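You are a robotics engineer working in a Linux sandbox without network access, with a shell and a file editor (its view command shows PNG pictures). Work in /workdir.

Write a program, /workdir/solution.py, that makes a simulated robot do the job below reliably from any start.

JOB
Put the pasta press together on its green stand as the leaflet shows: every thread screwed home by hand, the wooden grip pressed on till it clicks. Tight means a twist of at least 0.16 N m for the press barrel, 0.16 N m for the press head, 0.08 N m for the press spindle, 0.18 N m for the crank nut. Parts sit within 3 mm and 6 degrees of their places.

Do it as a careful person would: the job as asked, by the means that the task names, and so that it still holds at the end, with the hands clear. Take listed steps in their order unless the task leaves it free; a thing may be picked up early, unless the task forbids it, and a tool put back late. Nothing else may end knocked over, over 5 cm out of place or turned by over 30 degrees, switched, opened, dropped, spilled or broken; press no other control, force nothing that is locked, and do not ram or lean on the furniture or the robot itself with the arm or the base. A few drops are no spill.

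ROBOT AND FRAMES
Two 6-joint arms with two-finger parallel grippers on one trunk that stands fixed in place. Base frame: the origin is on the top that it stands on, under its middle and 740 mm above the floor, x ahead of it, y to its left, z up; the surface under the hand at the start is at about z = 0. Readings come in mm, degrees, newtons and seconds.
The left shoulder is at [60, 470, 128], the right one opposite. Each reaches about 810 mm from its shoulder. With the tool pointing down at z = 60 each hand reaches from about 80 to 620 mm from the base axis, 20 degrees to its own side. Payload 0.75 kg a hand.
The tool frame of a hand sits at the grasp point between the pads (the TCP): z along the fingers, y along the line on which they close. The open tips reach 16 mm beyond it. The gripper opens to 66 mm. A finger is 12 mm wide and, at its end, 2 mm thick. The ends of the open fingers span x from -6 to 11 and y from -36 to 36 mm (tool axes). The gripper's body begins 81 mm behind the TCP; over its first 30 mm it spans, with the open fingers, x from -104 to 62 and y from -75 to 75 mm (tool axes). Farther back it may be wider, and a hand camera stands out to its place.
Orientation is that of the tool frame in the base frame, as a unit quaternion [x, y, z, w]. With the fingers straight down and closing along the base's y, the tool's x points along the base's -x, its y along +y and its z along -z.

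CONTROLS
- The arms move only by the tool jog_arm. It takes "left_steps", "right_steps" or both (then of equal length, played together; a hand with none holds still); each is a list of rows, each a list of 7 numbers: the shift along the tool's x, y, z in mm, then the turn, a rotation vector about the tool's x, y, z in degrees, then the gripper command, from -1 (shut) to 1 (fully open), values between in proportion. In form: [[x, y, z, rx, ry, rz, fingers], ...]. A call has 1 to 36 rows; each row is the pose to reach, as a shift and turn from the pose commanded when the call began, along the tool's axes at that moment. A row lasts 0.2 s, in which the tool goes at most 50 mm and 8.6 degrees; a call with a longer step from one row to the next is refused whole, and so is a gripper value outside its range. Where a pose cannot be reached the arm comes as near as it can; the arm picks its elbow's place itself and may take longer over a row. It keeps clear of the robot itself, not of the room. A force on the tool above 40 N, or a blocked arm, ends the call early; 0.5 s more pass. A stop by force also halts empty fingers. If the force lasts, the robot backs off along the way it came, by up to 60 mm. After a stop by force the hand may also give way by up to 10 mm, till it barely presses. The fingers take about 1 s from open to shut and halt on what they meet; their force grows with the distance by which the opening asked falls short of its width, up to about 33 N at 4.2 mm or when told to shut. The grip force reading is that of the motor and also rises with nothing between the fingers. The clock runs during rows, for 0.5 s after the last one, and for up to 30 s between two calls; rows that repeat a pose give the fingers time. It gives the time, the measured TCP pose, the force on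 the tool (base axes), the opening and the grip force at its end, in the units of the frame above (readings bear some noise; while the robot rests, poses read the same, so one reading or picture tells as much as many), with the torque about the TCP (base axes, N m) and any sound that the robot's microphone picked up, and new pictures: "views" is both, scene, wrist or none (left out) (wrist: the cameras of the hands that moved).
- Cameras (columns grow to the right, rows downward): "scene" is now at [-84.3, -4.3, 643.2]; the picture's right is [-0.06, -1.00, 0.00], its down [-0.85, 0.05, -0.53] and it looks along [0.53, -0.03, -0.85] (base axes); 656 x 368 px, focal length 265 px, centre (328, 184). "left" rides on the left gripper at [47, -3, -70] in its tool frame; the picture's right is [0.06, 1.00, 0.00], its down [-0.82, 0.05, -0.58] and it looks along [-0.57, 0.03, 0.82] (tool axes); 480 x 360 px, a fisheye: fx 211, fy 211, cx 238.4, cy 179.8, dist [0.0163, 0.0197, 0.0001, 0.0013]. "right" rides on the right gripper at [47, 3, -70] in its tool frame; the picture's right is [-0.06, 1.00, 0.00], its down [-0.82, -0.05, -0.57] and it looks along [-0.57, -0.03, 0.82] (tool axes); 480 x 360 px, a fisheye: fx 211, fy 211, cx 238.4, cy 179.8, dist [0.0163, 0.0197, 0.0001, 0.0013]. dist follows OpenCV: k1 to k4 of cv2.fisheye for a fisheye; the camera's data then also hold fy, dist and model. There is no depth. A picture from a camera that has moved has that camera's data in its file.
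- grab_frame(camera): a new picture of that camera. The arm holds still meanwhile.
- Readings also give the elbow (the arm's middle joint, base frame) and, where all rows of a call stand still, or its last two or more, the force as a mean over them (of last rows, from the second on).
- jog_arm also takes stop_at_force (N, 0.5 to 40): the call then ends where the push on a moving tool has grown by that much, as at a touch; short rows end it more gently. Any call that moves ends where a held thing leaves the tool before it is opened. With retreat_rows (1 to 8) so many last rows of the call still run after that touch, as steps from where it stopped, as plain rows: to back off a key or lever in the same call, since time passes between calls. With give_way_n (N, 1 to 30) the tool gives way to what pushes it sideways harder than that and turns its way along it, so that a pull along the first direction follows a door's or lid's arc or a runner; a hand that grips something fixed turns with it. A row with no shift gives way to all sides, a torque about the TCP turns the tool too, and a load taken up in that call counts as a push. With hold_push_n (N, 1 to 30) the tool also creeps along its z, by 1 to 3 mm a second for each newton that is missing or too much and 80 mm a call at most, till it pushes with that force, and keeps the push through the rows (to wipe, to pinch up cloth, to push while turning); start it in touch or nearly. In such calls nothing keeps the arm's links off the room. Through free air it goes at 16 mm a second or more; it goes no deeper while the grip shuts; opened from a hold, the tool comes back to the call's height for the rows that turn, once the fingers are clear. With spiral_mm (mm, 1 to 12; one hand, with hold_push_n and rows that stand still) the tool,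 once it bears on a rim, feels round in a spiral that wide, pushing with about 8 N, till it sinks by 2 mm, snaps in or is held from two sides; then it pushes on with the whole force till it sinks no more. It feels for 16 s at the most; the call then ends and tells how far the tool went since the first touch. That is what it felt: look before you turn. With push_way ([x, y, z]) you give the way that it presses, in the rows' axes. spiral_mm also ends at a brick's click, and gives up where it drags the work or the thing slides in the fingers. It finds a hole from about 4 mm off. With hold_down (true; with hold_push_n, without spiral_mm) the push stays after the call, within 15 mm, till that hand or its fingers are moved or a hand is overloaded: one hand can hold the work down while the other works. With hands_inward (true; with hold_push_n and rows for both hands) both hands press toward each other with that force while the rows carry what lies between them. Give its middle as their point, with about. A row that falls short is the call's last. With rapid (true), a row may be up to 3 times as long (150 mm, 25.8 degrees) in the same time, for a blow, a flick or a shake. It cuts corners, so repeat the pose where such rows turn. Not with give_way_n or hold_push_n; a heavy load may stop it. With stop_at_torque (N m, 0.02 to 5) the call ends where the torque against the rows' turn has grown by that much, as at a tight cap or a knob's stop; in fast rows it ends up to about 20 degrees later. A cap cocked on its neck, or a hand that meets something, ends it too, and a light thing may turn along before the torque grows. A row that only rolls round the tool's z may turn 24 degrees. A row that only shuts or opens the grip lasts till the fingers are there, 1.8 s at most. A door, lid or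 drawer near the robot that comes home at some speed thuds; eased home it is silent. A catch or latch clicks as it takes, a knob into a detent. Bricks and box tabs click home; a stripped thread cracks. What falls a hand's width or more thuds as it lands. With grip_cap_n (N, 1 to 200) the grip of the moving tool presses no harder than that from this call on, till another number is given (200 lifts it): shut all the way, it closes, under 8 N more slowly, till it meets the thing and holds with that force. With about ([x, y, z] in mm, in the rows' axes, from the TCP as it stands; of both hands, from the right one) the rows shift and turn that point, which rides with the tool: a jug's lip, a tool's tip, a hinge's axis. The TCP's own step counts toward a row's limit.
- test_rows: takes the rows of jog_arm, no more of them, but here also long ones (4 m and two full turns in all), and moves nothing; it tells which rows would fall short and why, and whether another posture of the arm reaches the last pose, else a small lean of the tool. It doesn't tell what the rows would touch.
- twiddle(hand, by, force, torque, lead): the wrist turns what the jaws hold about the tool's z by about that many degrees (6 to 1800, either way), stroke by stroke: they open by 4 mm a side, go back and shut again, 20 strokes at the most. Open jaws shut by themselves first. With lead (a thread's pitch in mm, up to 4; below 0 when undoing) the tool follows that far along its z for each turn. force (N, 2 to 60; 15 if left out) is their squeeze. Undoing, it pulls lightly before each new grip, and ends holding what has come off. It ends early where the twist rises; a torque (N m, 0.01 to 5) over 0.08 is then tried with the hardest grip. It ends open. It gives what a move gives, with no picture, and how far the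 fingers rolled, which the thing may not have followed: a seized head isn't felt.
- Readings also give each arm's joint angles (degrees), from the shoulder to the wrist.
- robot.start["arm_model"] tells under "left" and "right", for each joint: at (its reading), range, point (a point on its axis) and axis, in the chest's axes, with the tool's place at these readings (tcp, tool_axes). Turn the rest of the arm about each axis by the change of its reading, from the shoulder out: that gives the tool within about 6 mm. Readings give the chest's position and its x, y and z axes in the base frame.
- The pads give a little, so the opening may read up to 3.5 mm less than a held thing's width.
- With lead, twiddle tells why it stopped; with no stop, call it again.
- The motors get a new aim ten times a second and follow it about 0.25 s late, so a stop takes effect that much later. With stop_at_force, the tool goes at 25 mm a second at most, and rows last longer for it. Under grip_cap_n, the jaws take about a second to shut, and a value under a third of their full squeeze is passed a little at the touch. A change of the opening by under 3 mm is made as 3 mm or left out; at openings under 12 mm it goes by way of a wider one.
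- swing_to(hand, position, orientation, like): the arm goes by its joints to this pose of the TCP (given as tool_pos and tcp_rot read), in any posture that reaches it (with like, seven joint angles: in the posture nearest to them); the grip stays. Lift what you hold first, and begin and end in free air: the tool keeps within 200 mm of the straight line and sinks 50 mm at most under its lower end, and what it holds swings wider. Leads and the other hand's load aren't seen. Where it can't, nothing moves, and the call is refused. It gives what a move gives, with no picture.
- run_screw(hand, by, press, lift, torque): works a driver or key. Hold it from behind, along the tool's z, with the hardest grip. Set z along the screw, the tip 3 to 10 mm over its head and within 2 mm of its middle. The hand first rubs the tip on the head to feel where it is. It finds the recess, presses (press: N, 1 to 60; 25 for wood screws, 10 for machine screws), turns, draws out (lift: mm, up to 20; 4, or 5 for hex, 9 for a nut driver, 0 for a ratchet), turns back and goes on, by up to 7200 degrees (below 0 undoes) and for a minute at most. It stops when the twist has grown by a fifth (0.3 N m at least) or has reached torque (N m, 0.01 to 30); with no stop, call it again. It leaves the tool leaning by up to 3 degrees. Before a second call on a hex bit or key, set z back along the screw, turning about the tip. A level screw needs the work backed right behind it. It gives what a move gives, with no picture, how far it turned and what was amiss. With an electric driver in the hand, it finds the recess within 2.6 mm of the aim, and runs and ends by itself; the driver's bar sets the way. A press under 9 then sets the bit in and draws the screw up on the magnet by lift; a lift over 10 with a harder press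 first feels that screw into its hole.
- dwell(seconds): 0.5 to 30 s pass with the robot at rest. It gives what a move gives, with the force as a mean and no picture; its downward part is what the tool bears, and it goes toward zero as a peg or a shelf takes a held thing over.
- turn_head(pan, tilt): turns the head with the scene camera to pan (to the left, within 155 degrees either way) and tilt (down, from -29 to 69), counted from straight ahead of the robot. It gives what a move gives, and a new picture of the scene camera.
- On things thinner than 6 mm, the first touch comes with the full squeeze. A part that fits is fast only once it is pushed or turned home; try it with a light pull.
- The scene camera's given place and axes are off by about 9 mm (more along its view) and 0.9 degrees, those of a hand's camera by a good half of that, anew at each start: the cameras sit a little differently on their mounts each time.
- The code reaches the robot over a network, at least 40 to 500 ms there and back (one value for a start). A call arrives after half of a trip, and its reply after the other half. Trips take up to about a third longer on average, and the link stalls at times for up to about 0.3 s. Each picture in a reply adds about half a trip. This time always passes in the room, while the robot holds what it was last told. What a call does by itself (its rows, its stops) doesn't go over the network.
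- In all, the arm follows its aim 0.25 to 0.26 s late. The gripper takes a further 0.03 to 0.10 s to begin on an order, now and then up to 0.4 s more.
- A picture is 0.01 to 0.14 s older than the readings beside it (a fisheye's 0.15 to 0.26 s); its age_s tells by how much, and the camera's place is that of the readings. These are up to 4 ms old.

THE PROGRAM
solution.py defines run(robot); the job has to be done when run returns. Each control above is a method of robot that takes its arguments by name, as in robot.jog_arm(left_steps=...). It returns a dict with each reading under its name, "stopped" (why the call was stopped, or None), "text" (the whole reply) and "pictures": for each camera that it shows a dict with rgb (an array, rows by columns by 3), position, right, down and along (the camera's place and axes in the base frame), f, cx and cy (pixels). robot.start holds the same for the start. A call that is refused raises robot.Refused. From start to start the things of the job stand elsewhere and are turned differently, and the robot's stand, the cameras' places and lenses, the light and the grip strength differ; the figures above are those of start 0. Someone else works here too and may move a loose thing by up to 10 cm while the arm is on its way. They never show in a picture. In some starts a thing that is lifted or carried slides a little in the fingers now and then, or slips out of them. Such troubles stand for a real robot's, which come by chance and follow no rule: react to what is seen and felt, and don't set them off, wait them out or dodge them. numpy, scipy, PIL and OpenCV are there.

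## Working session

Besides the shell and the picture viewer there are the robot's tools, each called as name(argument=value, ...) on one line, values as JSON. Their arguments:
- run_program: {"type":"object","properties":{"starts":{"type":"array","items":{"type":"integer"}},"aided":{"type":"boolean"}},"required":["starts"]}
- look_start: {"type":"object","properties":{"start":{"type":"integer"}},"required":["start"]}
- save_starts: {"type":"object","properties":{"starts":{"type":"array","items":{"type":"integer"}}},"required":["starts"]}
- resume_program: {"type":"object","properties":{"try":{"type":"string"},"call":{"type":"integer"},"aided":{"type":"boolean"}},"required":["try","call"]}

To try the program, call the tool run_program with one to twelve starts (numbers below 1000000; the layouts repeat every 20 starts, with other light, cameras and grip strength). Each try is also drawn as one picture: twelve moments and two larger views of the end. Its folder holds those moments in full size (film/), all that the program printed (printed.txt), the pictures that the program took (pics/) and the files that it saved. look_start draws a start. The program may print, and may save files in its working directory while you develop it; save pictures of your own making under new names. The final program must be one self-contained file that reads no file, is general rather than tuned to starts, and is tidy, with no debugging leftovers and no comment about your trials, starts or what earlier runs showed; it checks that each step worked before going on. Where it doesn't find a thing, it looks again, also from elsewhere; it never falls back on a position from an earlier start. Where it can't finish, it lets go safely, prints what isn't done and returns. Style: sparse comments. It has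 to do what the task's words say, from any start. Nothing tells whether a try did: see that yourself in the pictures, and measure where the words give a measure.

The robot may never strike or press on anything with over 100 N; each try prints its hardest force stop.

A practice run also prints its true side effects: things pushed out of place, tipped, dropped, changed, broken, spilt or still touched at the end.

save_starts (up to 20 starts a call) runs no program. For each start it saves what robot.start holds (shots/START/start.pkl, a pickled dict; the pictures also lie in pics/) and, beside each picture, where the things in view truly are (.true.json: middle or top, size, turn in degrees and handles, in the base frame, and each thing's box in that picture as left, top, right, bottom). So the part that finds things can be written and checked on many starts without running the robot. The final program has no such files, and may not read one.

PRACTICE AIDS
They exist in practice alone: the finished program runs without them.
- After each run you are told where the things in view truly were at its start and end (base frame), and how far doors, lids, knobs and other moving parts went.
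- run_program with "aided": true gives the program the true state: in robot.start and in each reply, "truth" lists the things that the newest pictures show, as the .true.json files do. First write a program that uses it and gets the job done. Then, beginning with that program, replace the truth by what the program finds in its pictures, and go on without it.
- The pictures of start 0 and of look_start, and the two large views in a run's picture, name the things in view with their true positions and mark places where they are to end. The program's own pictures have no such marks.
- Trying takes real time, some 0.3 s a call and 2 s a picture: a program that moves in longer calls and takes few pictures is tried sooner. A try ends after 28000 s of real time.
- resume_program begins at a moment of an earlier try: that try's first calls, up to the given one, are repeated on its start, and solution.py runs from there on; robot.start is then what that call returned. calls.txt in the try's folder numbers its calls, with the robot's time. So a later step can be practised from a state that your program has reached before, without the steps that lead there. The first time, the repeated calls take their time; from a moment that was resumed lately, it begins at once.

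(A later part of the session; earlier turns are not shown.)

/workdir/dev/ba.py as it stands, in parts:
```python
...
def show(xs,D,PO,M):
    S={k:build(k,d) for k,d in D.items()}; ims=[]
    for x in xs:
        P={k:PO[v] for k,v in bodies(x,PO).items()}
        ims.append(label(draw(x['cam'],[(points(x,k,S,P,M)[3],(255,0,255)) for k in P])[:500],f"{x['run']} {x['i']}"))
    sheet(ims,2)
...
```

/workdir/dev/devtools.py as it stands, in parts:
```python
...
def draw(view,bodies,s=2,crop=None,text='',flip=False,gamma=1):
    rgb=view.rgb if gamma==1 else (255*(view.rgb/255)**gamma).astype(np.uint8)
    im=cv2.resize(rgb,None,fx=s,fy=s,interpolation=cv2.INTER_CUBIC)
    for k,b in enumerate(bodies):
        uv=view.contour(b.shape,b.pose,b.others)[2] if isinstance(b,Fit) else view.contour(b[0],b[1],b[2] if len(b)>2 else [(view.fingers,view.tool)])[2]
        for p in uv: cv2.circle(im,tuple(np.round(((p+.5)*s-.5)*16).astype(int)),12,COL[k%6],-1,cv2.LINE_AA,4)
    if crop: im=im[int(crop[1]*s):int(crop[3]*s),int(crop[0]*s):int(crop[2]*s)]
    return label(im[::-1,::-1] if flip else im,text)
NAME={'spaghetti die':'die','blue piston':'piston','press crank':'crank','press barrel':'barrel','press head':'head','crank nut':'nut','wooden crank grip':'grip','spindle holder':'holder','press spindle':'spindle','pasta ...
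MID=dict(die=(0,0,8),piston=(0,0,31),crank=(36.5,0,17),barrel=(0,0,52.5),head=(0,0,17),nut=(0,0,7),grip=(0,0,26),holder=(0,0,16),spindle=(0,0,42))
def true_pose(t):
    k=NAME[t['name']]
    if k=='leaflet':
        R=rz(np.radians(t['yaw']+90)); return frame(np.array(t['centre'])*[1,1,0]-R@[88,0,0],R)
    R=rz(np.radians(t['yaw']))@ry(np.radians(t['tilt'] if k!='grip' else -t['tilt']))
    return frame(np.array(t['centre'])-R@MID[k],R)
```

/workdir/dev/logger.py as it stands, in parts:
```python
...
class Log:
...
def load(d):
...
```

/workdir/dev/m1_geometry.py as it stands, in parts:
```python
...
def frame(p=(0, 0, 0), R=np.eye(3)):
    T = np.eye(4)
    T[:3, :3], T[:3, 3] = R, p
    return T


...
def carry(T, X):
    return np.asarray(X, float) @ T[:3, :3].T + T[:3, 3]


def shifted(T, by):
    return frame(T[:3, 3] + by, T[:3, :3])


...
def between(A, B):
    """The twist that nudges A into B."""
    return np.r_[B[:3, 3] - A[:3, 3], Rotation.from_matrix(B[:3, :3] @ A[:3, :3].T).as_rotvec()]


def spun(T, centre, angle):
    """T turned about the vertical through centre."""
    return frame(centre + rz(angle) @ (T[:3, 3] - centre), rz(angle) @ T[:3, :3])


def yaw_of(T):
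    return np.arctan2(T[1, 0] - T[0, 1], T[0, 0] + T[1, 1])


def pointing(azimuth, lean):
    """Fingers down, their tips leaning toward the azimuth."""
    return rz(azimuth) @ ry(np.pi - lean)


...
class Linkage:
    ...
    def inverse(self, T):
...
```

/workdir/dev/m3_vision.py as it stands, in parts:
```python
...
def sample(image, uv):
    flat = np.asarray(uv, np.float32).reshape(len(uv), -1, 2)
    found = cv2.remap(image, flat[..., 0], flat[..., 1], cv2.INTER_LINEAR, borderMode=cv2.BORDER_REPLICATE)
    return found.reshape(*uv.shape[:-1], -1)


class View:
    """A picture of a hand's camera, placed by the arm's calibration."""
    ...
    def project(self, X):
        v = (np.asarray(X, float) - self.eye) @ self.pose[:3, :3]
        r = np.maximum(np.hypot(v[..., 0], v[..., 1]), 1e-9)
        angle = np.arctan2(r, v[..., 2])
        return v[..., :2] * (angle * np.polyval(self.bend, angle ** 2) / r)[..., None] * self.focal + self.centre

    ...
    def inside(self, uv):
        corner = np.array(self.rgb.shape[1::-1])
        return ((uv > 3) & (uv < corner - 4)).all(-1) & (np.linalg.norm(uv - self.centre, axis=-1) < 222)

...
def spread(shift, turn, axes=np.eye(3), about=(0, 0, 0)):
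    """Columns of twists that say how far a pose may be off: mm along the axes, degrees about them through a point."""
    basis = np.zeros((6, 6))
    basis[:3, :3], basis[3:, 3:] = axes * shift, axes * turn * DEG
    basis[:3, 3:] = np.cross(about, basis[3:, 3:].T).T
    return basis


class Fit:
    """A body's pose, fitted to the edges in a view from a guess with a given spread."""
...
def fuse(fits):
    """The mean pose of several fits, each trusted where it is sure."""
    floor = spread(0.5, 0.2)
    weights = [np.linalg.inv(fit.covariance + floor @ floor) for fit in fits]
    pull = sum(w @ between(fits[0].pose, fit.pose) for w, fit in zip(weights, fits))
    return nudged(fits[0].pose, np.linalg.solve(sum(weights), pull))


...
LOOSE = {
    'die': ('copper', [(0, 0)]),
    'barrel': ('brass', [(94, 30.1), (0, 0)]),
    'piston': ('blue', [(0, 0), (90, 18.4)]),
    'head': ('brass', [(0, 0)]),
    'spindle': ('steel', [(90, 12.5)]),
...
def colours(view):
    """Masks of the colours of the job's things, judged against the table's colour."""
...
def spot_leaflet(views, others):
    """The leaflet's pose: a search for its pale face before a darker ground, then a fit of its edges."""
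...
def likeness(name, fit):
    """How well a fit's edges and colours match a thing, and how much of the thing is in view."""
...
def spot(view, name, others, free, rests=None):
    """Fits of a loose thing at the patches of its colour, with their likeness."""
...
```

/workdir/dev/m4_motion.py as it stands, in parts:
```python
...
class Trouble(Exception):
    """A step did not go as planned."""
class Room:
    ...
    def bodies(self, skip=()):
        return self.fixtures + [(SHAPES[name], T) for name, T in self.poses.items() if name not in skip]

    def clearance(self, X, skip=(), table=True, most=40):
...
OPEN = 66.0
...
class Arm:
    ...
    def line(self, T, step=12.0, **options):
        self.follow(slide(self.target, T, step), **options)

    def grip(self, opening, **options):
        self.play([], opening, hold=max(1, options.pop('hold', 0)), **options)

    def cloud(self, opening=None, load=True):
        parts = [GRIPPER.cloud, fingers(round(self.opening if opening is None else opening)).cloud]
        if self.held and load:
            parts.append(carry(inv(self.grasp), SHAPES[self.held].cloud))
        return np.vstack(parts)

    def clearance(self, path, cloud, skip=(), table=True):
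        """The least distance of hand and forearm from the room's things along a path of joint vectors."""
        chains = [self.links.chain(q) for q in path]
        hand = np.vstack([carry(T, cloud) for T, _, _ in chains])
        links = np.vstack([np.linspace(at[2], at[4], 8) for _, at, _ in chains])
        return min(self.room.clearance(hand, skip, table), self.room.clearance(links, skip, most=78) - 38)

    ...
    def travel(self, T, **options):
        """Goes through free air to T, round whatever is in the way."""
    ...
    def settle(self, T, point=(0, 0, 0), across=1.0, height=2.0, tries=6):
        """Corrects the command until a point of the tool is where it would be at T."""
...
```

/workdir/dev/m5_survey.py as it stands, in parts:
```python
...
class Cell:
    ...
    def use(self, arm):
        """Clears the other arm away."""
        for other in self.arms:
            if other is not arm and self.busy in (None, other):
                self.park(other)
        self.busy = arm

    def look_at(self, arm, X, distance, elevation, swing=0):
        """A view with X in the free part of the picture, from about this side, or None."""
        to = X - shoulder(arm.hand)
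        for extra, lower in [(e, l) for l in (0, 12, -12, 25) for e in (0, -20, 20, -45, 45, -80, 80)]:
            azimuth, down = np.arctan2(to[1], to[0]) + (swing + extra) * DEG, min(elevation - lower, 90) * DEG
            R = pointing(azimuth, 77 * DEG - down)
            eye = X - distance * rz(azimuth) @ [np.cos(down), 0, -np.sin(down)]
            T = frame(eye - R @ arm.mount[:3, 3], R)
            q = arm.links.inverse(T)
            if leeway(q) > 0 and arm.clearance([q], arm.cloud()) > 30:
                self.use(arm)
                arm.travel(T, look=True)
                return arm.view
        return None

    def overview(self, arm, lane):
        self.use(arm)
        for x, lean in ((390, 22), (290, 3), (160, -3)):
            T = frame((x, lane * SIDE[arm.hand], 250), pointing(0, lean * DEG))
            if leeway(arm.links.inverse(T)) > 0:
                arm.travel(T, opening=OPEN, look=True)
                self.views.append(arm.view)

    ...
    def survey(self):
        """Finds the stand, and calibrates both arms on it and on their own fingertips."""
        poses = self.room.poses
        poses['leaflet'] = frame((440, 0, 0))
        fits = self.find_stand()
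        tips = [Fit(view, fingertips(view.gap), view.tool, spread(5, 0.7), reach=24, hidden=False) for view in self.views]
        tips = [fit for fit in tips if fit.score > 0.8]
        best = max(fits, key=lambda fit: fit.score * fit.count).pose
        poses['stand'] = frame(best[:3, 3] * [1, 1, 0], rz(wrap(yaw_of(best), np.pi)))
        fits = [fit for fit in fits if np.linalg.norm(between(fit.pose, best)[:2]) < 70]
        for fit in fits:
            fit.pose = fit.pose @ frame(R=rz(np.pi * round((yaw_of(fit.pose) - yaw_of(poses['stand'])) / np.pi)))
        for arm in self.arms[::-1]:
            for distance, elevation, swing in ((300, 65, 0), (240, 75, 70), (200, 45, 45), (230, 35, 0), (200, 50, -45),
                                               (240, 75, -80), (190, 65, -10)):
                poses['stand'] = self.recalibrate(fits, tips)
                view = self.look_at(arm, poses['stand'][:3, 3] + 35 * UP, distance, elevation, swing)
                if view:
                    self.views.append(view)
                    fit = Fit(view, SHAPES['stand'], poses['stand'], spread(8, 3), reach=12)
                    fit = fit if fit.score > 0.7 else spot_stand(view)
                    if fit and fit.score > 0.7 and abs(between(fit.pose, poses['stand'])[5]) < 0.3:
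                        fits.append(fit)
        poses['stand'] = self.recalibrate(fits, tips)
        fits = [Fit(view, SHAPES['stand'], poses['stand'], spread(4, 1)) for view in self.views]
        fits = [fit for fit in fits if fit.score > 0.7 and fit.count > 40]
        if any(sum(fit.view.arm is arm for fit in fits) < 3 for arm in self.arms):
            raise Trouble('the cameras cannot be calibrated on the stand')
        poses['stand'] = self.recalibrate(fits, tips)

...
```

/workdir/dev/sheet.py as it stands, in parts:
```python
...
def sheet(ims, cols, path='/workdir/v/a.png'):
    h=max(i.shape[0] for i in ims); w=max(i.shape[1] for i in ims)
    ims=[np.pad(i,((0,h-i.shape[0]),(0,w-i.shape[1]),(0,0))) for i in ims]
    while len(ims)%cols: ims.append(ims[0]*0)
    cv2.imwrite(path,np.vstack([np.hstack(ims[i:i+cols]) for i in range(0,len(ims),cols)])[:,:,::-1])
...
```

```bash
cd /workdir/dev; python3 - <<'E'
s=open('m5_survey.py').read()
s=s.replace('''        poses['stand'] = self.recalibrate(fits, tips)

    def recalibrate''','''        poses['stand'] = self.recalibrate(fits, tips)
        leaflet = spot_leaflet(self.views[:8], self.room.bodies(['leaflet']))
        if leaflet is not None:
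            poses['leaflet'] = leaflet
        self.locate(list(LOOSE), self.views)

    def recalibrate''')
s+='''
    def confirm(self, name, pose, views, slack=1.0):
        """The likeness of a thing at about this pose over the views that show the place, and its fitted pose."""
        shape, others, good, marks = SHAPES[name], self.room.bodies([name]), [], []
        middle = carry(pose, shape.middle)
        basis = spread((2 * slack, 2 * slack, 0.8), (0.3, 0.3, 3 * slack), about=middle - pose[:3, 3])
        for view in views:
            far = np.linalg.norm(middle - view.eye)
            if far < 480 and view.inside(view.project(middle)):
                fit = Fit(view, shape, pose, basis, others, reach=12 if far < 100 * slack else 6)
                like, part = likeness(name, fit)
                if part > 0.4:
                    marks.append((like, (part / far) ** 2))
                    good += [fit] * int(like > 0.5)
        return (np.average(*np.transpose(marks)[:1], weights=np.transpose(marks)[1]) if marks else None,
                fuse(good) if good else pose)

    def locate(self, names, views):
        """Enters those of the things into the room that the views show."""
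        poses = self.room.poses
        for name in names:
            poses.pop(name, None)
        others = self.room.bodies()
        frees = [view.free(others) for view in views]
        for name in sorted(names, key=lambda name: (name == 'spindle', -SHAPES[name].size)):
            found = [c for view, free in zip(views, frees) for c in spot(view, name, others, free)]
            tried = []
            for like, fit in sorted(found, key=lambda c: -c[0]):
                ends = carry(fit.pose, [(0, 0, 0), 2 * fit.shape.middle])
                fresh = all(np.abs(ends - earlier).max() > 12 for _, _, earlier in tried)
                if like > 0.45 and len(tried) < 4 and fresh and self.room.clearance(ends.mean(0)[None], table=False) > 0:
                    score, pose = self.confirm(name, fit.pose, views)
                    tried.append((score or 0, pose, ends))
            score, pose, _ = max(tried, key=lambda t: t[0], default=(0, None, None))
            if score > (0.5 if name == 'spindle' else 0.66):
                poses[name] = pose

    def search(self, name, near):
        """Looks the table over for a thing, outward from a point."""
        grid = np.array([(x, y, 12.0) for x in range(-30, 621, 50) for y in range(-500, 551, 50)])
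        for distance, swing in ((270, 0), (200, 60)):
            todo = np.array([X for X in grid if self.room.clearance(X[None], table=False) > 5])
            while len(todo):
                index = np.argmin(np.linalg.norm(todo - near, axis=1))
                X, todo = todo[index], np.delete(todo, index, 0)
                arms = sorted((arm for arm in self.arms if not arm.held), key=lambda arm: -SIDE[arm.hand] * X[1])
                view = next(filter(None, (self.look_at(arm, X, distance, 82, swing) for arm in arms)), None)
                if view is None:
                    continue
                self.locate([n for n in LOOSE if n not in self.room.poses and n not in (a.held for a in self.arms)], [view])
                if name in self.room.poses:
                    return
                free = cv2.erode(view.free(self.room.bodies()), np.ones((25, 25)))
                seen = sample(free, view.project(todo)[:, None])[:, 0, 0] > 0.9 if len(todo) else []
                todo = todo[~(seen & (np.linalg.norm(todo - view.eye, axis=1) < 1.35 * distance))]
        raise Trouble(f'the {name} is nowhere to be seen')
'''
s=s.replace("arm.travel(T, look=True)\n                return arm.view","arm.travel(T, opening=OPEN, look=True)\n                return arm.view")
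s=s.replace("arm.clearance([q], arm.cloud()) > 30","arm.clearance([q], arm.cloud(OPEN)) > 30")
s=s.replace("np.average(*np.transpose(marks)[:1], weights=np.transpose(marks)[1])","np.average([m[0] for m in marks], weights=[m[1] for m in marks])")
open('m5_survey.py','w').write(s)
E
cat > t1.py <<'E'
from devtools import *; from m5_survey import *
import glob
from multiprocessing import Pool
def one(d):
    c,truth=pickle.load(open(d+'/cell.pkl','rb')); t0=time.time()
    S=c.room.poses['stand']; h=truth['spindle holder']['centre']; G=S@inv(frame((h[0]-70,h[1]+150,0)))
    for v in c.views: v.masks=colours(v)
    c.room.poses['leaflet']=spot_leaflet(c.views[:8],c.room.bodies(['leaflet'])); c.locate(list(LOOSE),c.views); msg=f'{d[-2:]} {time.time()-t0:.0f}s'
    for n,t in truth.items():
        k=NAME[n]
        if k=='leaflet': continue
        if k not in c.room.poses: msg+=f' {k} MISSING'; continue
        P=c.room.poses[k]; T=G@true_pose(t); e=np.linalg.norm(carry(P,MID[k])-carry(T,MID[k])); j=0 if k=='crank' else 2
        msg+=f" {k[:4]} {e:.1f}"+(f"/{np.degrees(np.arccos(np.clip(P[:3,j]@T[:3,j],-1,1))):.0f}" if k in('crank','barrel','grip','spindle') else '')+f"({c.confirm(k,P,c.views)[0]:.2f})"
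    v=min((v for v in c.views if 40<v.project(c.room.poses['spindle'][:3,3])[1]<130 and v.inside(v.project(c.room.poses['spindle'][:3,3]))),key=lambda v:np.linalg.norm(v.eye-c.room.poses['spindle'][:3,3])); u=v.project(carry(c.room.poses['spindle'],(0,0,42))).clip(40,440)
    return msg,draw(v,[(SHAPES['spindle'],c.room.poses['spindle'])],3.5,(u[0]-40,u[1]-40,u[0]+40,u[1]+40))
if __name__=='__main__':
    with Pool(2) as p: R=p.map(one,sorted(glob.glob('/workdir/runs/012*')))
    for m,_ in R: print(m)
    sheet([r[1] for r in R],5)
E
export OMP_NUM_THREADS=1 OPENBLAS_NUM_THREADS=1; python3 t1.py
```

```text
multiprocessing.pool.RemoteTraceback: 
"""
Traceback (most recent call last):
  File "/workdir/dev/t1.py", line 15, in one
    v=min((v for v in c.views if 40<v.project(c.room.poses['spindle'][:3,3])[1]<130 and v.inside(v.project(c.room.poses['spindle'][:3,3]))),key=lambda v:np.linalg.norm(v.eye-c.room.poses['spindle'][:3,3])); u=v.project(carry(c.room.poses['spindle'],(0,0,42))).clip(40,440)
  File "/workdir/dev/t1.py", line 15, in <genexpr>
    v=min((v for v in c.views if 40<v.project(c.room.poses['spindle'][:3,3])[1]<130 and v.inside(v.project(c.room.poses['spindle'][:3,3]))),key=lambda v:np.linalg.norm(v.eye-c.room.poses['spindle'][:3,3])); u=v.project(carry(c.room.poses['spindle'],(0,0,42))).clip(40,440)
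                                              ~~~~~~~~~~~~^^^^^^^^^^^
KeyError: 'spindle'
"""

The above exception was the direct cause of the following exception:

Traceback (most recent call last):
  File "/workdir/dev/t1.py", line 18, in <module>
    with Pool(2) as p: R=p.map(one,sorted(glob.glob('/workdir/runs/012*')))
                         ~~~~~^^^^^^^^^^^^^^^^^^^^^^^^^^^^^^^^^^^^^^^^^^^^^
KeyError: 'spindle'
```

View /workdir/v/a.png

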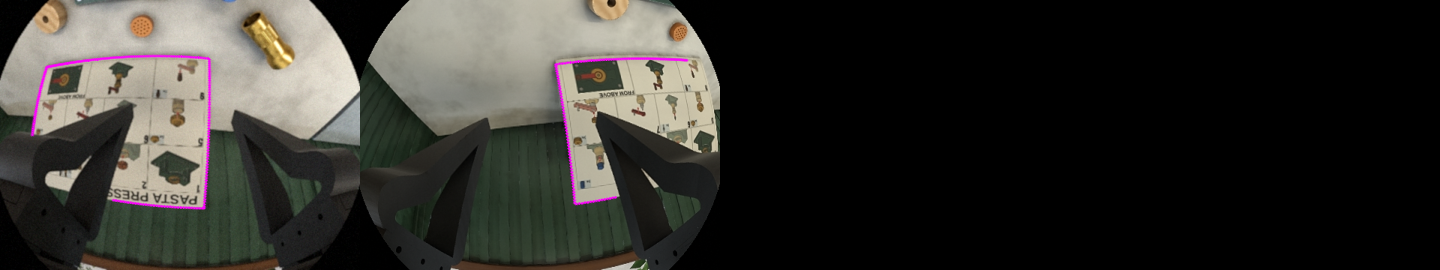

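```bash
cd /workdir/dev; python3 - <<'E'
s=open('t1.py').read()
a=s.index("    v=min(("); b=s.index("if __name__")
s=s[:a]+'''    X=carry(G@true_pose(truth['press spindle']),(0,0,42))
    v=min((v for v in c.views if v.inside(v.project(X)) and sample(v.free(c.room.bodies(['spindle'])),v.project(X)[None])[0,0]>.9),key=lambda v:np.linalg.norm(v.eye-X)); u=v.project(X).clip(40,[440,320]); cr=(u[0]-40,u[1]-40,u[0]+40,u[1]+40)
    B=[(SHAPES['spindle'],c.room.poses['spindle'])] if 'spindle' in c.room.poses else []
    a=draw(v,[],3.4,cr,f'{d[-2:]} {np.linalg.norm(v.eye-X):.0f}'); v.rgb=v.rgb.copy(); v.rgb[v.masks['steel'],1]=255
    return msg,np.vstack([a,draw(v,B,3.4,cr)])
'''+s[b:]
open('t1.py','w').write(s)
E
export OMP_NUM_THREADS=1 OPENBLAS_NUM_THREADS=1; python3 t1.py
```

```text
20 7s die 1.0(0.98) pist 0.9(0.99) cran 1.0/0(0.95) barr 0.7/0(0.98) head 0.8(0.93) spin 4.7/175(0.57) nut 1.0(0.94) grip 1.0/0(0.98) hold 0.5(0.99)
22 7s die 0.4(0.97) pist 0.8(1.00) cran 0.5/1(0.95) barr 0.8/0(0.97) head 0.4(0.95) spin 5.2/5(0.63) nut 0.7(0.93) grip 1.2/0(0.98) hold 0.6(0.98)
24 8s die 0.6(0.95) pist 1.0(0.99) cran 1.5/0(0.94) barr 2.0/0(0.94) head 0.4(0.93) spin 1.4/180(0.74) nut 0.8(0.96) grip 1.0/1(0.98) hold 0.4(0.99)
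25 8s die 0.9(0.97) pist 0.6(0.99) cran 0.6/0(0.93) barr 0.6/1(0.97) head 0.7(0.87) spin 8.8/169(0.66) nut 0.5(0.95) grip 1.2/1(0.96) hold 0.7(0.98)
26 8s die 1.1(0.93) pist 0.6(0.99) cran 0.2/1(0.91) barr 1.6/0(0.96) head 1.0(0.93) spin 5.4/176(0.56) nut 0.7(0.96) grip 1.6/0(1.00) hold 0.7(0.99)
27 8s die 0.2(0.98) pist 0.4(1.00) cran 1.0/0(0.96) barr 0.8/0(0.98) head 0.6(0.92) spin 1.5/179(0.69) nut 0.4(0.97) grip 0.9/1(0.98) hold 0.8(0.99)
29 7s die 0.6(0.98) pist 0.5(1.00) cran 1.3/0(0.92) barr 3.5/0(0.97) head 0.3(0.94) spin 1.0/180(0.80) nut 1.0(0.93) grip 1.1/0(0.97) hold 0.7(0.99)
30 8s die 0.7(0.94) pist 0.5(0.99) cran 0.9/0(0.90) barr 1.7/0(0.97) head 0.4(0.95) spindle MISSING nut 0.8(0.98) grip 1.5/0(0.99) hold 0.7(0.99)
35 6s die 0.7(0.97) pist 0.7(0.99) cran 0.9/0(0.92) barr 4.3/0(0.95) head 0.3(0.92) spin 5.2/180(0.60) grip 1.9/0(1.00) hold 0.8(0.98) nut 0.6(0.95)
37 6s die 0.7(0.96) pist 1.0(1.00) cran 0.7/0(0.96) barr 0.2/0(0.97) head 0.4(0.95) spin 1.3/0(0.59) nut 0.4(0.95) grip 2.0/1(0.98) hold 0.6(0.97)
```

View /workdir/v/a.png

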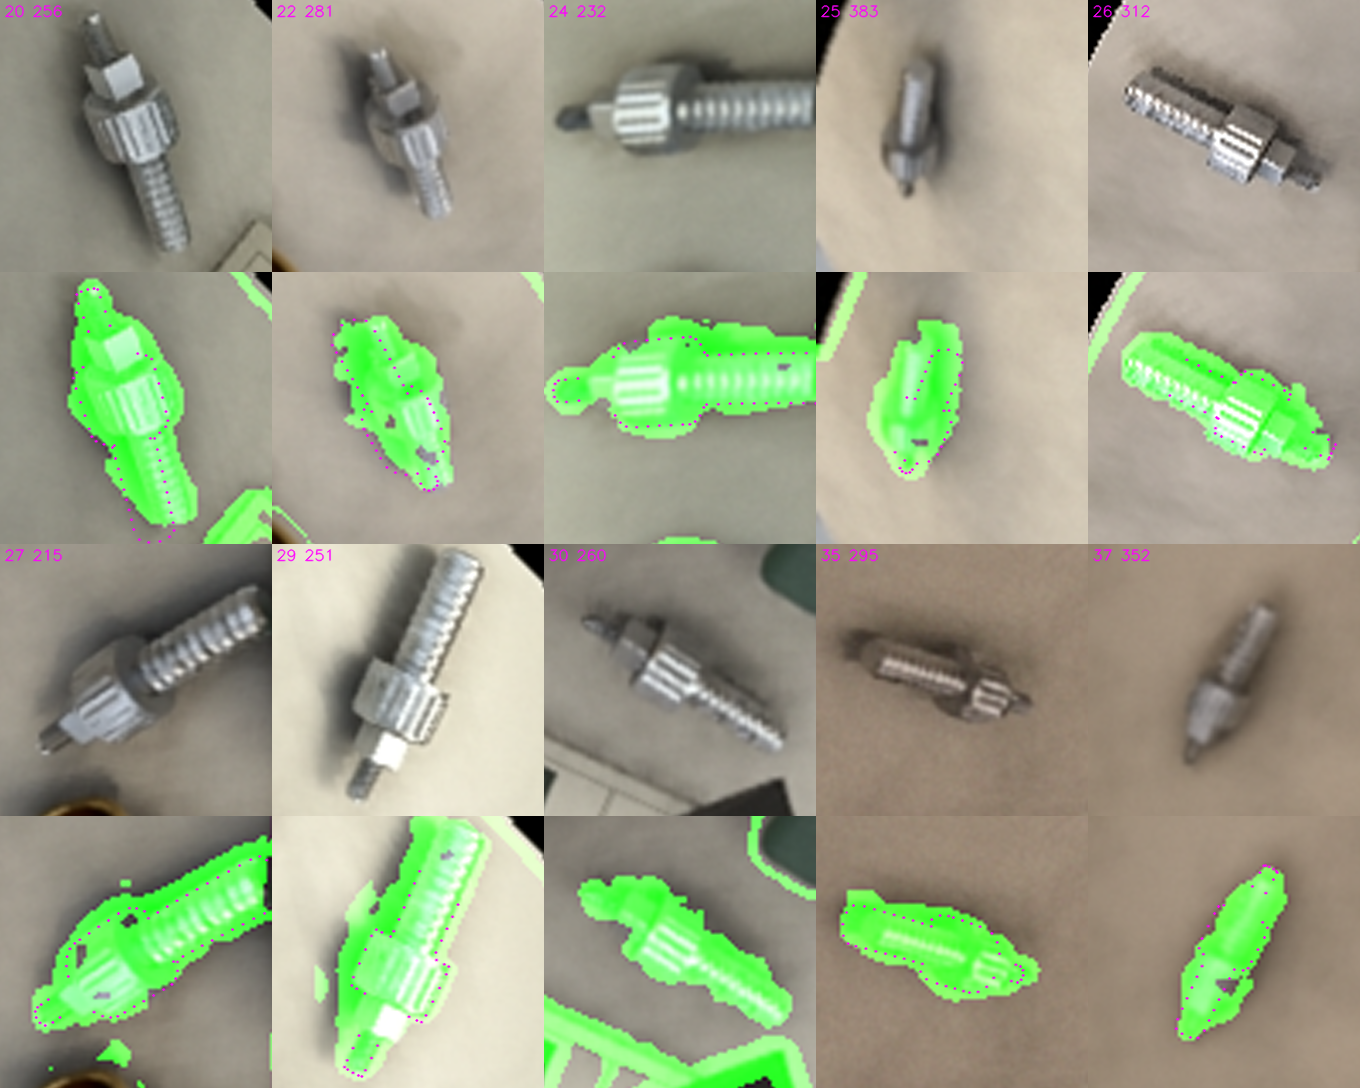

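```bash
cd /workdir/dev
cat > m6_handling.py <<'E'
from m5_survey import *


# ---------------------------------------------------------------- picking up and putting down

PAD = np.array([2.0, 0.0, 10.0])

# Where the pads take each part (in its own frame), and how wide it is there.
HOLDS = {
    'die': ((0, 0, 12), 40.2),
    'barrel': ((0, 0, 74), 45.7),
    'piston': ((0, 0, 53), 36.8),
    'head': ((0, 0, 30), 25.8),
    'spindle': ((0, 0, 50), 25.0),
    'crank': ((27, 0, 9), 16.2),
    'nut': ((0, 0, 10), 25.0),
    'grip': ((0, 0, 36), 23.7),
}


def hand_at(point, azimuth, lean):
    """The tool's pose with the pads at a point."""
    R = pointing(azimuth, lean)
    return frame(point - R @ PAD, R)


def upright(T):
    return T[2, 2] > 0.7


def tidy(name, T):
    """A round part's pose with its free turn fixed: x level with the base's, or straight down if it lies."""
    if name == 'crank':
        return frame(T[:3, 3], rz(yaw_of(T)))
    if upright(T):
        return frame(T[:3, 3])
    tilt = next(tilt for tilt, _ in LOOSE[name][1] if tilt)
    return frame(T[:3, 3], rz(np.arctan2(T[1, 2], T[0, 2])) @ ry(tilt * DEG))


class Handler(Cell):
    def refit(self, arm, name, slack):
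        """Checks a loose thing's place in the arm's last view."""
        like, pose = self.confirm(name, self.room.poses[name], [arm.view], slack)
        if like is None or like < (0.45 if name == 'spindle' else 0.6):
            return False
        self.room.poses[name] = pose
        return True

    def in_hand(self, arm, slack=1.0):
        """Fits the held part in the arm's last view."""
        name, tool = arm.held, arm.view.tool
        guess = tool @ inv(arm.grasp)
        basis = spread(np.array([1.5, 0.5, 1.5]) * slack, np.array([0.7, 2.5, 0.7]) * slack, tool[:3, :3],
                       about=carry(tool, PAD) - guess[:3, 3])
        return Fit(arm.view, SHAPES[name], guess, basis, self.room.bodies([name]), reach=12)

    def pick(self, arm, name, grasp, opening):
        poses = self.room.poses
        self.use(arm)
        arm.travel(shifted(tidy(name, poses[name]) @ grasp, 60 * UP), opening=opening, look=True)
        if not self.refit(arm, name, 2):
            raise Trouble(f'the {name} is not where it was')
        arm.line(shifted(tidy(name, poses[name]) @ grasp, 16 * UP), look=True)
        if not self.refit(arm, name, 1):
            raise Trouble(f'the {name} is not where it was')
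        T = tidy(name, poses[name]) @ grasp
        arm.settle(shifted(T, 12 * UP), PAD, 1.2, 2.5)
        arm.line(T, 4)
        arm.settle(T, PAD, 1.2, 1.5)
        arm.grip(0)
        if abs(arm.gap + 1.5 - HOLDS[name][1]) > 4:
            raise Trouble(f'the fingers missed the {name}')
        part = inv(arm.tool) @ tidy(name, poses.pop(name))
        part[1, 3] -= carry(part, HOLDS[name][0])[1]
        arm.held, arm.grasp = name, inv(part)
        arm.line(shifted(T, 45 * UP), look=True)
        fit = self.in_hand(arm)
        arm.grasp = inv(fit.pose) @ arm.view.tool
        return fit
E
cat > exp.py <<'E'
"""dev helpers for experiments inside a run"""
import sys; sys.path.insert(0,'/workdir/dev')
import pickle, time, glob, os
from m6_handling import *
from devtools import NAME, MID, true_pose, draw, sheet
from logger import Log
np.set_printoptions(precision=1, suppress=True, linewidth=170)
LONG={v:k for k,v in NAME.items()}
def save(c,robot,tag):
    V=c.views; c.views=[]; W=[a.view for a in c.arms]
    for a in c.arms: a.robot=None; a.view=None
    pickle.dump((c,robot.truth,robot.n),open(f'state_{tag}.pkl','wb')); print('#',tag,'call',robot.n,'t',robot.last.get('t'))
    c.views=V
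    for a,w in zip(c.arms,W): a.robot=robot; a.view=w
def restore(robot,run,tag):
    c,truth,n=pickle.load(open(glob.glob(f'/workdir/runs/{run:03d}_*')[0]+f'/state_{tag}.pkl','rb'))
    robot=Log(robot,n); robot.truth={**truth,**robot.truth}
    for a in c.arms: a.robot=robot
    return c,robot
def tr(robot,name):
    t=robot.truth[LONG[name]]; return f"{t['centre']} yaw {t['yaw']} tilt {t['tilt']}"
def st(a):
    e=between(a.target,a.tool); return f"pad {carry(a.tool,PAD)} err {e[:3]} F {a.force} Tz {a.torque[2]:.2f} gap {a.gap}"+(f' STOP {a.stopped[:70]}' if a.stopped else '')+''.join(' '+l for l in a.text.split('\n') if 'sound' in l.lower() or 'heard' in l.lower())
def azim(a,X): d=X-a.links.base; return np.arctan2(d[1],d[0])
def choose(c,a,name,leans,opening):
    P=tidy(name,c.room.poses[name]); best=None
    for lean in leans:
        for az in (np.arange(-180,180,15) if upright(P) and name!='crank' else (0,180)):
            g=hand_at(HOLDS[name][0],az*DEG,lean*DEG); T=P@g; Q=[a.links.inverse(shifted(T,h*UP)) for h in (0,30,60)]
            if min(map(leeway,Q))<0 or a.clearance(Q,a.cloud(opening),[name],False)<5 or carry(T,a.cloud(opening))[:,2].min()<1: continue
            cost=abs(Q[0][3])+abs(Q[0][5])
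            if best is None or cost<best[0]: best=(cost,g,lean,az)
        if best: print(name,a.hand,'lean',best[2],'az',best[3]); return best[1]
def observe(c,b,X,dist=170,elev=15,az=None):
    az=azim(b,X) if az is None else az*DEG; R=pointing(az,(77-elev)*DEG); eye=X-dist*rz(az)@[np.cos(elev*DEG),0,-np.sin(elev*DEG)]
    b.travel(frame(eye-R@b.mount[:3,3],R),opening=OPEN)
def snap(robot,b,tag):
    robot.tag=tag; b.view=View(b,robot.grab_frame(camera=b.hand)['pictures'][b.hand]); return b.view
def crop(v,X,bodies=(),w=70,s=2.5,text=''):
    u=v.project(X).clip(w,[480-w,360-w]); return draw(v,bodies,s,(u[0]-w,u[1]-w,u[0]+w,u[1]+w),text,flip=True)
def out(ims,n=4): sheet(ims,n,'/workdir/v/a.png')
def over(a,c,z,az):
    """tool pose that holds the part upright on the press axis with its origin at z, the tips toward az"""
    T=frame((*c.room.poses['stand'][:2,3],z))@a.grasp
    return spun(T,c.room.poses['stand'][:3,3],az-np.arctan2(-T[0,1],T[1,1]))
def part(a): return a.tool@inv(a.grasp)
E
cat > ../solution.py <<'E'
import sys; sys.path.insert(0, '/workdir/dev')
from exp import *

def run(robot):
    robot = Log(robot); c = Handler(robot); c.survey(); save(c, robot, 'survey')
    a, b = c.arms; S = c.room.poses['stand']; X = S[:3, 3]; ims = []
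    print('stand', X)
    robot.tag = 'die'
    f = c.pick(a, 'die', choose(c, a, 'die', (25,), 64), 64)
    print('in hand', f.score, f.count, carry(a.grasp, PAD), st(a)); ims.append(crop(a.view, f.pose[:3, 3], [f], text='hand'))
    az = azim(a, X)
    a.travel(over(a, c, 125, az), look=True)
    f = c.in_hand(a); print('in hand', f.score, between(part(a), f.pose) * [1, 1, 1, 57, 57, 57])
    g = Fit(a.view, SHAPES['stand'], S, spread(1, .3), [(SHAPES['die'], f.pose)]); print('stand', g.score, between(S, g.pose) * [1, 1, 1, 57, 57, 57])
    ims.append(crop(a.view, X + 100 * UP, [f, g], text='over'))
    observe(c, b, X + 100 * UP, 190, 25)
    a.line(over(a, c, 102, az)); n = robot.n; print(a.settle(over(a, c, 102, az), PAD, .6), robot.n - n, st(a)); save(c, robot, 'die')
    for z in (98, 94, 91, 88, 85, 82, 78):
        a.line(over(a, c, z, az), 2, hold=2); v = snap(robot, b, f'die {z}'); print(z, part(a)[:3, 3] - X, st(a), tr(robot, 'die'))
        if z in (98, 91, 78): ims.append(crop(v, X + 100 * UP, w=35, s=5, text=z))
    a.line(over(a, c, part(a)[2, 3] + 1, az), 3); a.grip(56); print(st(a))
    a.line(shifted(a.target, 40 * UP), look=True); a.held = None
    v = snap(robot, b, 'die in'); print(tr(robot, 'die')); ims.append(crop(v, X + 100 * UP, w=35, s=5)); ims.append(crop(a.view, X + 100 * UP))
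    save(c, robot, 'die_in'); out(ims)
E
```

```text
(no output)
```

run_program(starts=[9], aided=true)

```text
start 9: the program ran to its end; ended at 117 s after 51 calls; force stops 0; side effects: none; picture: runs/013_start9/film.png
truly, at the start (base frame, mm): spaghetti die middle [413.0, 121.0, 8.0], turned -66.0 degrees; blue piston middle [327.0, 252.0, 31.0], turned 19.0 degrees; press crank middle [224.0, -106.0, 17.0], turned -31.0 degrees; press barrel middle [398.0, 354.0, 27.0], turned -122.0 degrees; press head middle [180.0, 298.0, 17.0], turned -81.0 degrees; press spindle middle [146.0, 122.0, 13.0], turned -136.0 degrees; crank nut middle [288.0, -214.0, 7.0], turned 107.0 degrees; wooden crank grip middle [185.0, 32.0, 12.0], turned 124.0 degrees; spindle holder middle [370.0, -70.0, 16.0], turned -90.0 degrees; pasta press leaflet middle [582.0, 53.0, 133.0], turned -87.0 degrees
truly, at the end (base frame, mm): spaghetti die middle [300.0, 80.0, 97.0], turned -47.0 degrees; blue piston middle [327.0, 252.0, 31.0], turned 19.0 degrees; press crank middle [224.0, -106.0, 17.0], turned -31.0 degrees; press barrel middle [398.0, 354.0, 27.0], turned -122.0 degrees; press head middle [180.0, 298.0, 17.0], turned -81.0 degrees; press spindle middle [146.0, 122.0, 13.0], turned -136.0 degrees; crank nut middle [288.0, -214.0, 7.0], turned 107.0 degrees; wooden crank grip middle [185.0, 32.0, 12.0], turned 124.0 degrees; spindle holder middle [370.0, -70.0, 16.0], turned -90.0 degrees; pasta press leaflet middle [582.0, 53.0, 133.0], turned -87.0 degrees
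# survey call 23 t 73.8
stand [300.5  78.5   0. ]
die left lean 25 az -75
in hand 0.9584897424085407 125 [ 0.2 -0.6 12.1] pad [412.  121.7  52.8] err [-1.3  0.7 -4.9] F [ 0.1 -0.5 -4.8] Tz 0.06 gap 40.6
in hand 0.9468479415446284 [ 0.   0.1  0.  -0.3 -0.3  0. ]
stand 0.9187555734164893 [-0.1  0.7  0.1 -0.   0.1  0. ]
True 1 pad [300.7  77.6 114.8] err [-0.2 -0.4  0.7] F [-2.1  3.2 -2.4] Tz -0.05 gap 40.6
# die call 33 t 101.6
98 [-0.8 -0.7 98.3] pad [300.1  77.3 110.4] err [-0.7 -0.7  0.3] F [-0.4  0.6 -0.7] Tz -0.05 gap 40.6 [301.0, 77.0, 105.0] yaw -49.0 tilt 1
94 [-0.6 -1.1 96.1] pad [300.3  76.8 108.2] err [-0.5 -1.2  2.1] F [-1.6  2.1  5. ] Tz -0.03 gap 40.6 [301.0, 77.0, 103.0] yaw -49.0 tilt 1
91 [ 0.8 -1.8 95.9] pad [301.7  76.3 108. ] err [ 0.8 -1.6  4.9] F [-1.9  3.   8.5] Tz -0.03 gap 40.6 [302.0, 77.0, 103.0] yaw -49.0 tilt 1
88 [ 0.7 -1.7 95.8] pad [301.6  76.4 107.9] err [ 0.7 -1.5  7.8] F [-4.3  6.7 13.6] Tz -0.01 gap 40.6 [302.0, 77.0, 103.0] yaw -49.0 tilt 1
85 [ 0.8 -1.8 95.7] pad [301.7  76.3 107.8] err [ 0.7 -1.5 10.7] F [-6.3 11.1 15.8] Tz -0.07 gap 40.6 [302.0, 77.0, 103.0] yaw -49.0 tilt 2
82 [ 0.6 -1.8 94.5] pad [301.4  76.3 106.6] err [ 0.5 -1.5 12.5] F [-7.3 12.3 16.9] Tz -0.06 gap 40.6 [302.0, 77.0, 102.0] yaw -49.0 tilt 5
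78 [ 1.1 -2.2 92.7] pad [301.9  76.  104.8] err [ 0.9 -1.8 14.7] F [-7.5 11.8 17.8] Tz -0.04 gap 40.6 [302.0, 77.0, 101.0] yaw -48.0 tilt 9
pad [301.4  76.4 109.5] err [ 0.5 -1.6  3.7] F [-0.5  0.1 -2.8] Tz -0.02 gap 55.6
[300.0, 80.0, 97.0] yaw -47.0 tilt 0
# die_in call 51 t 116.9
```

View /workdir/v/a.png

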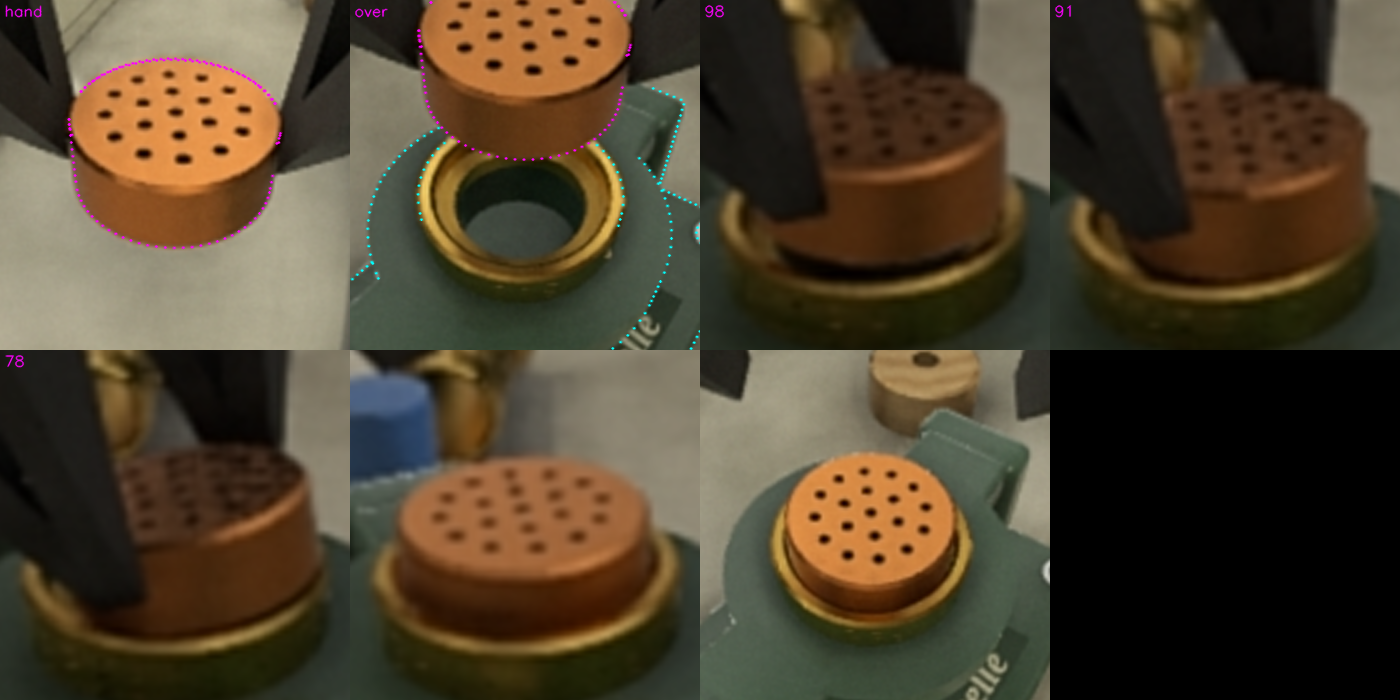

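```bash
cd /workdir; ls runs | tail -3; ls runs/013_start9
```

```text
012_start35
012_start37
013_start9
calls.txt
film
film.png
log.pkl
pics
printed.txt
solution.py
state_die.pkl
state_die_in.pkl
state_survey.pkl
```

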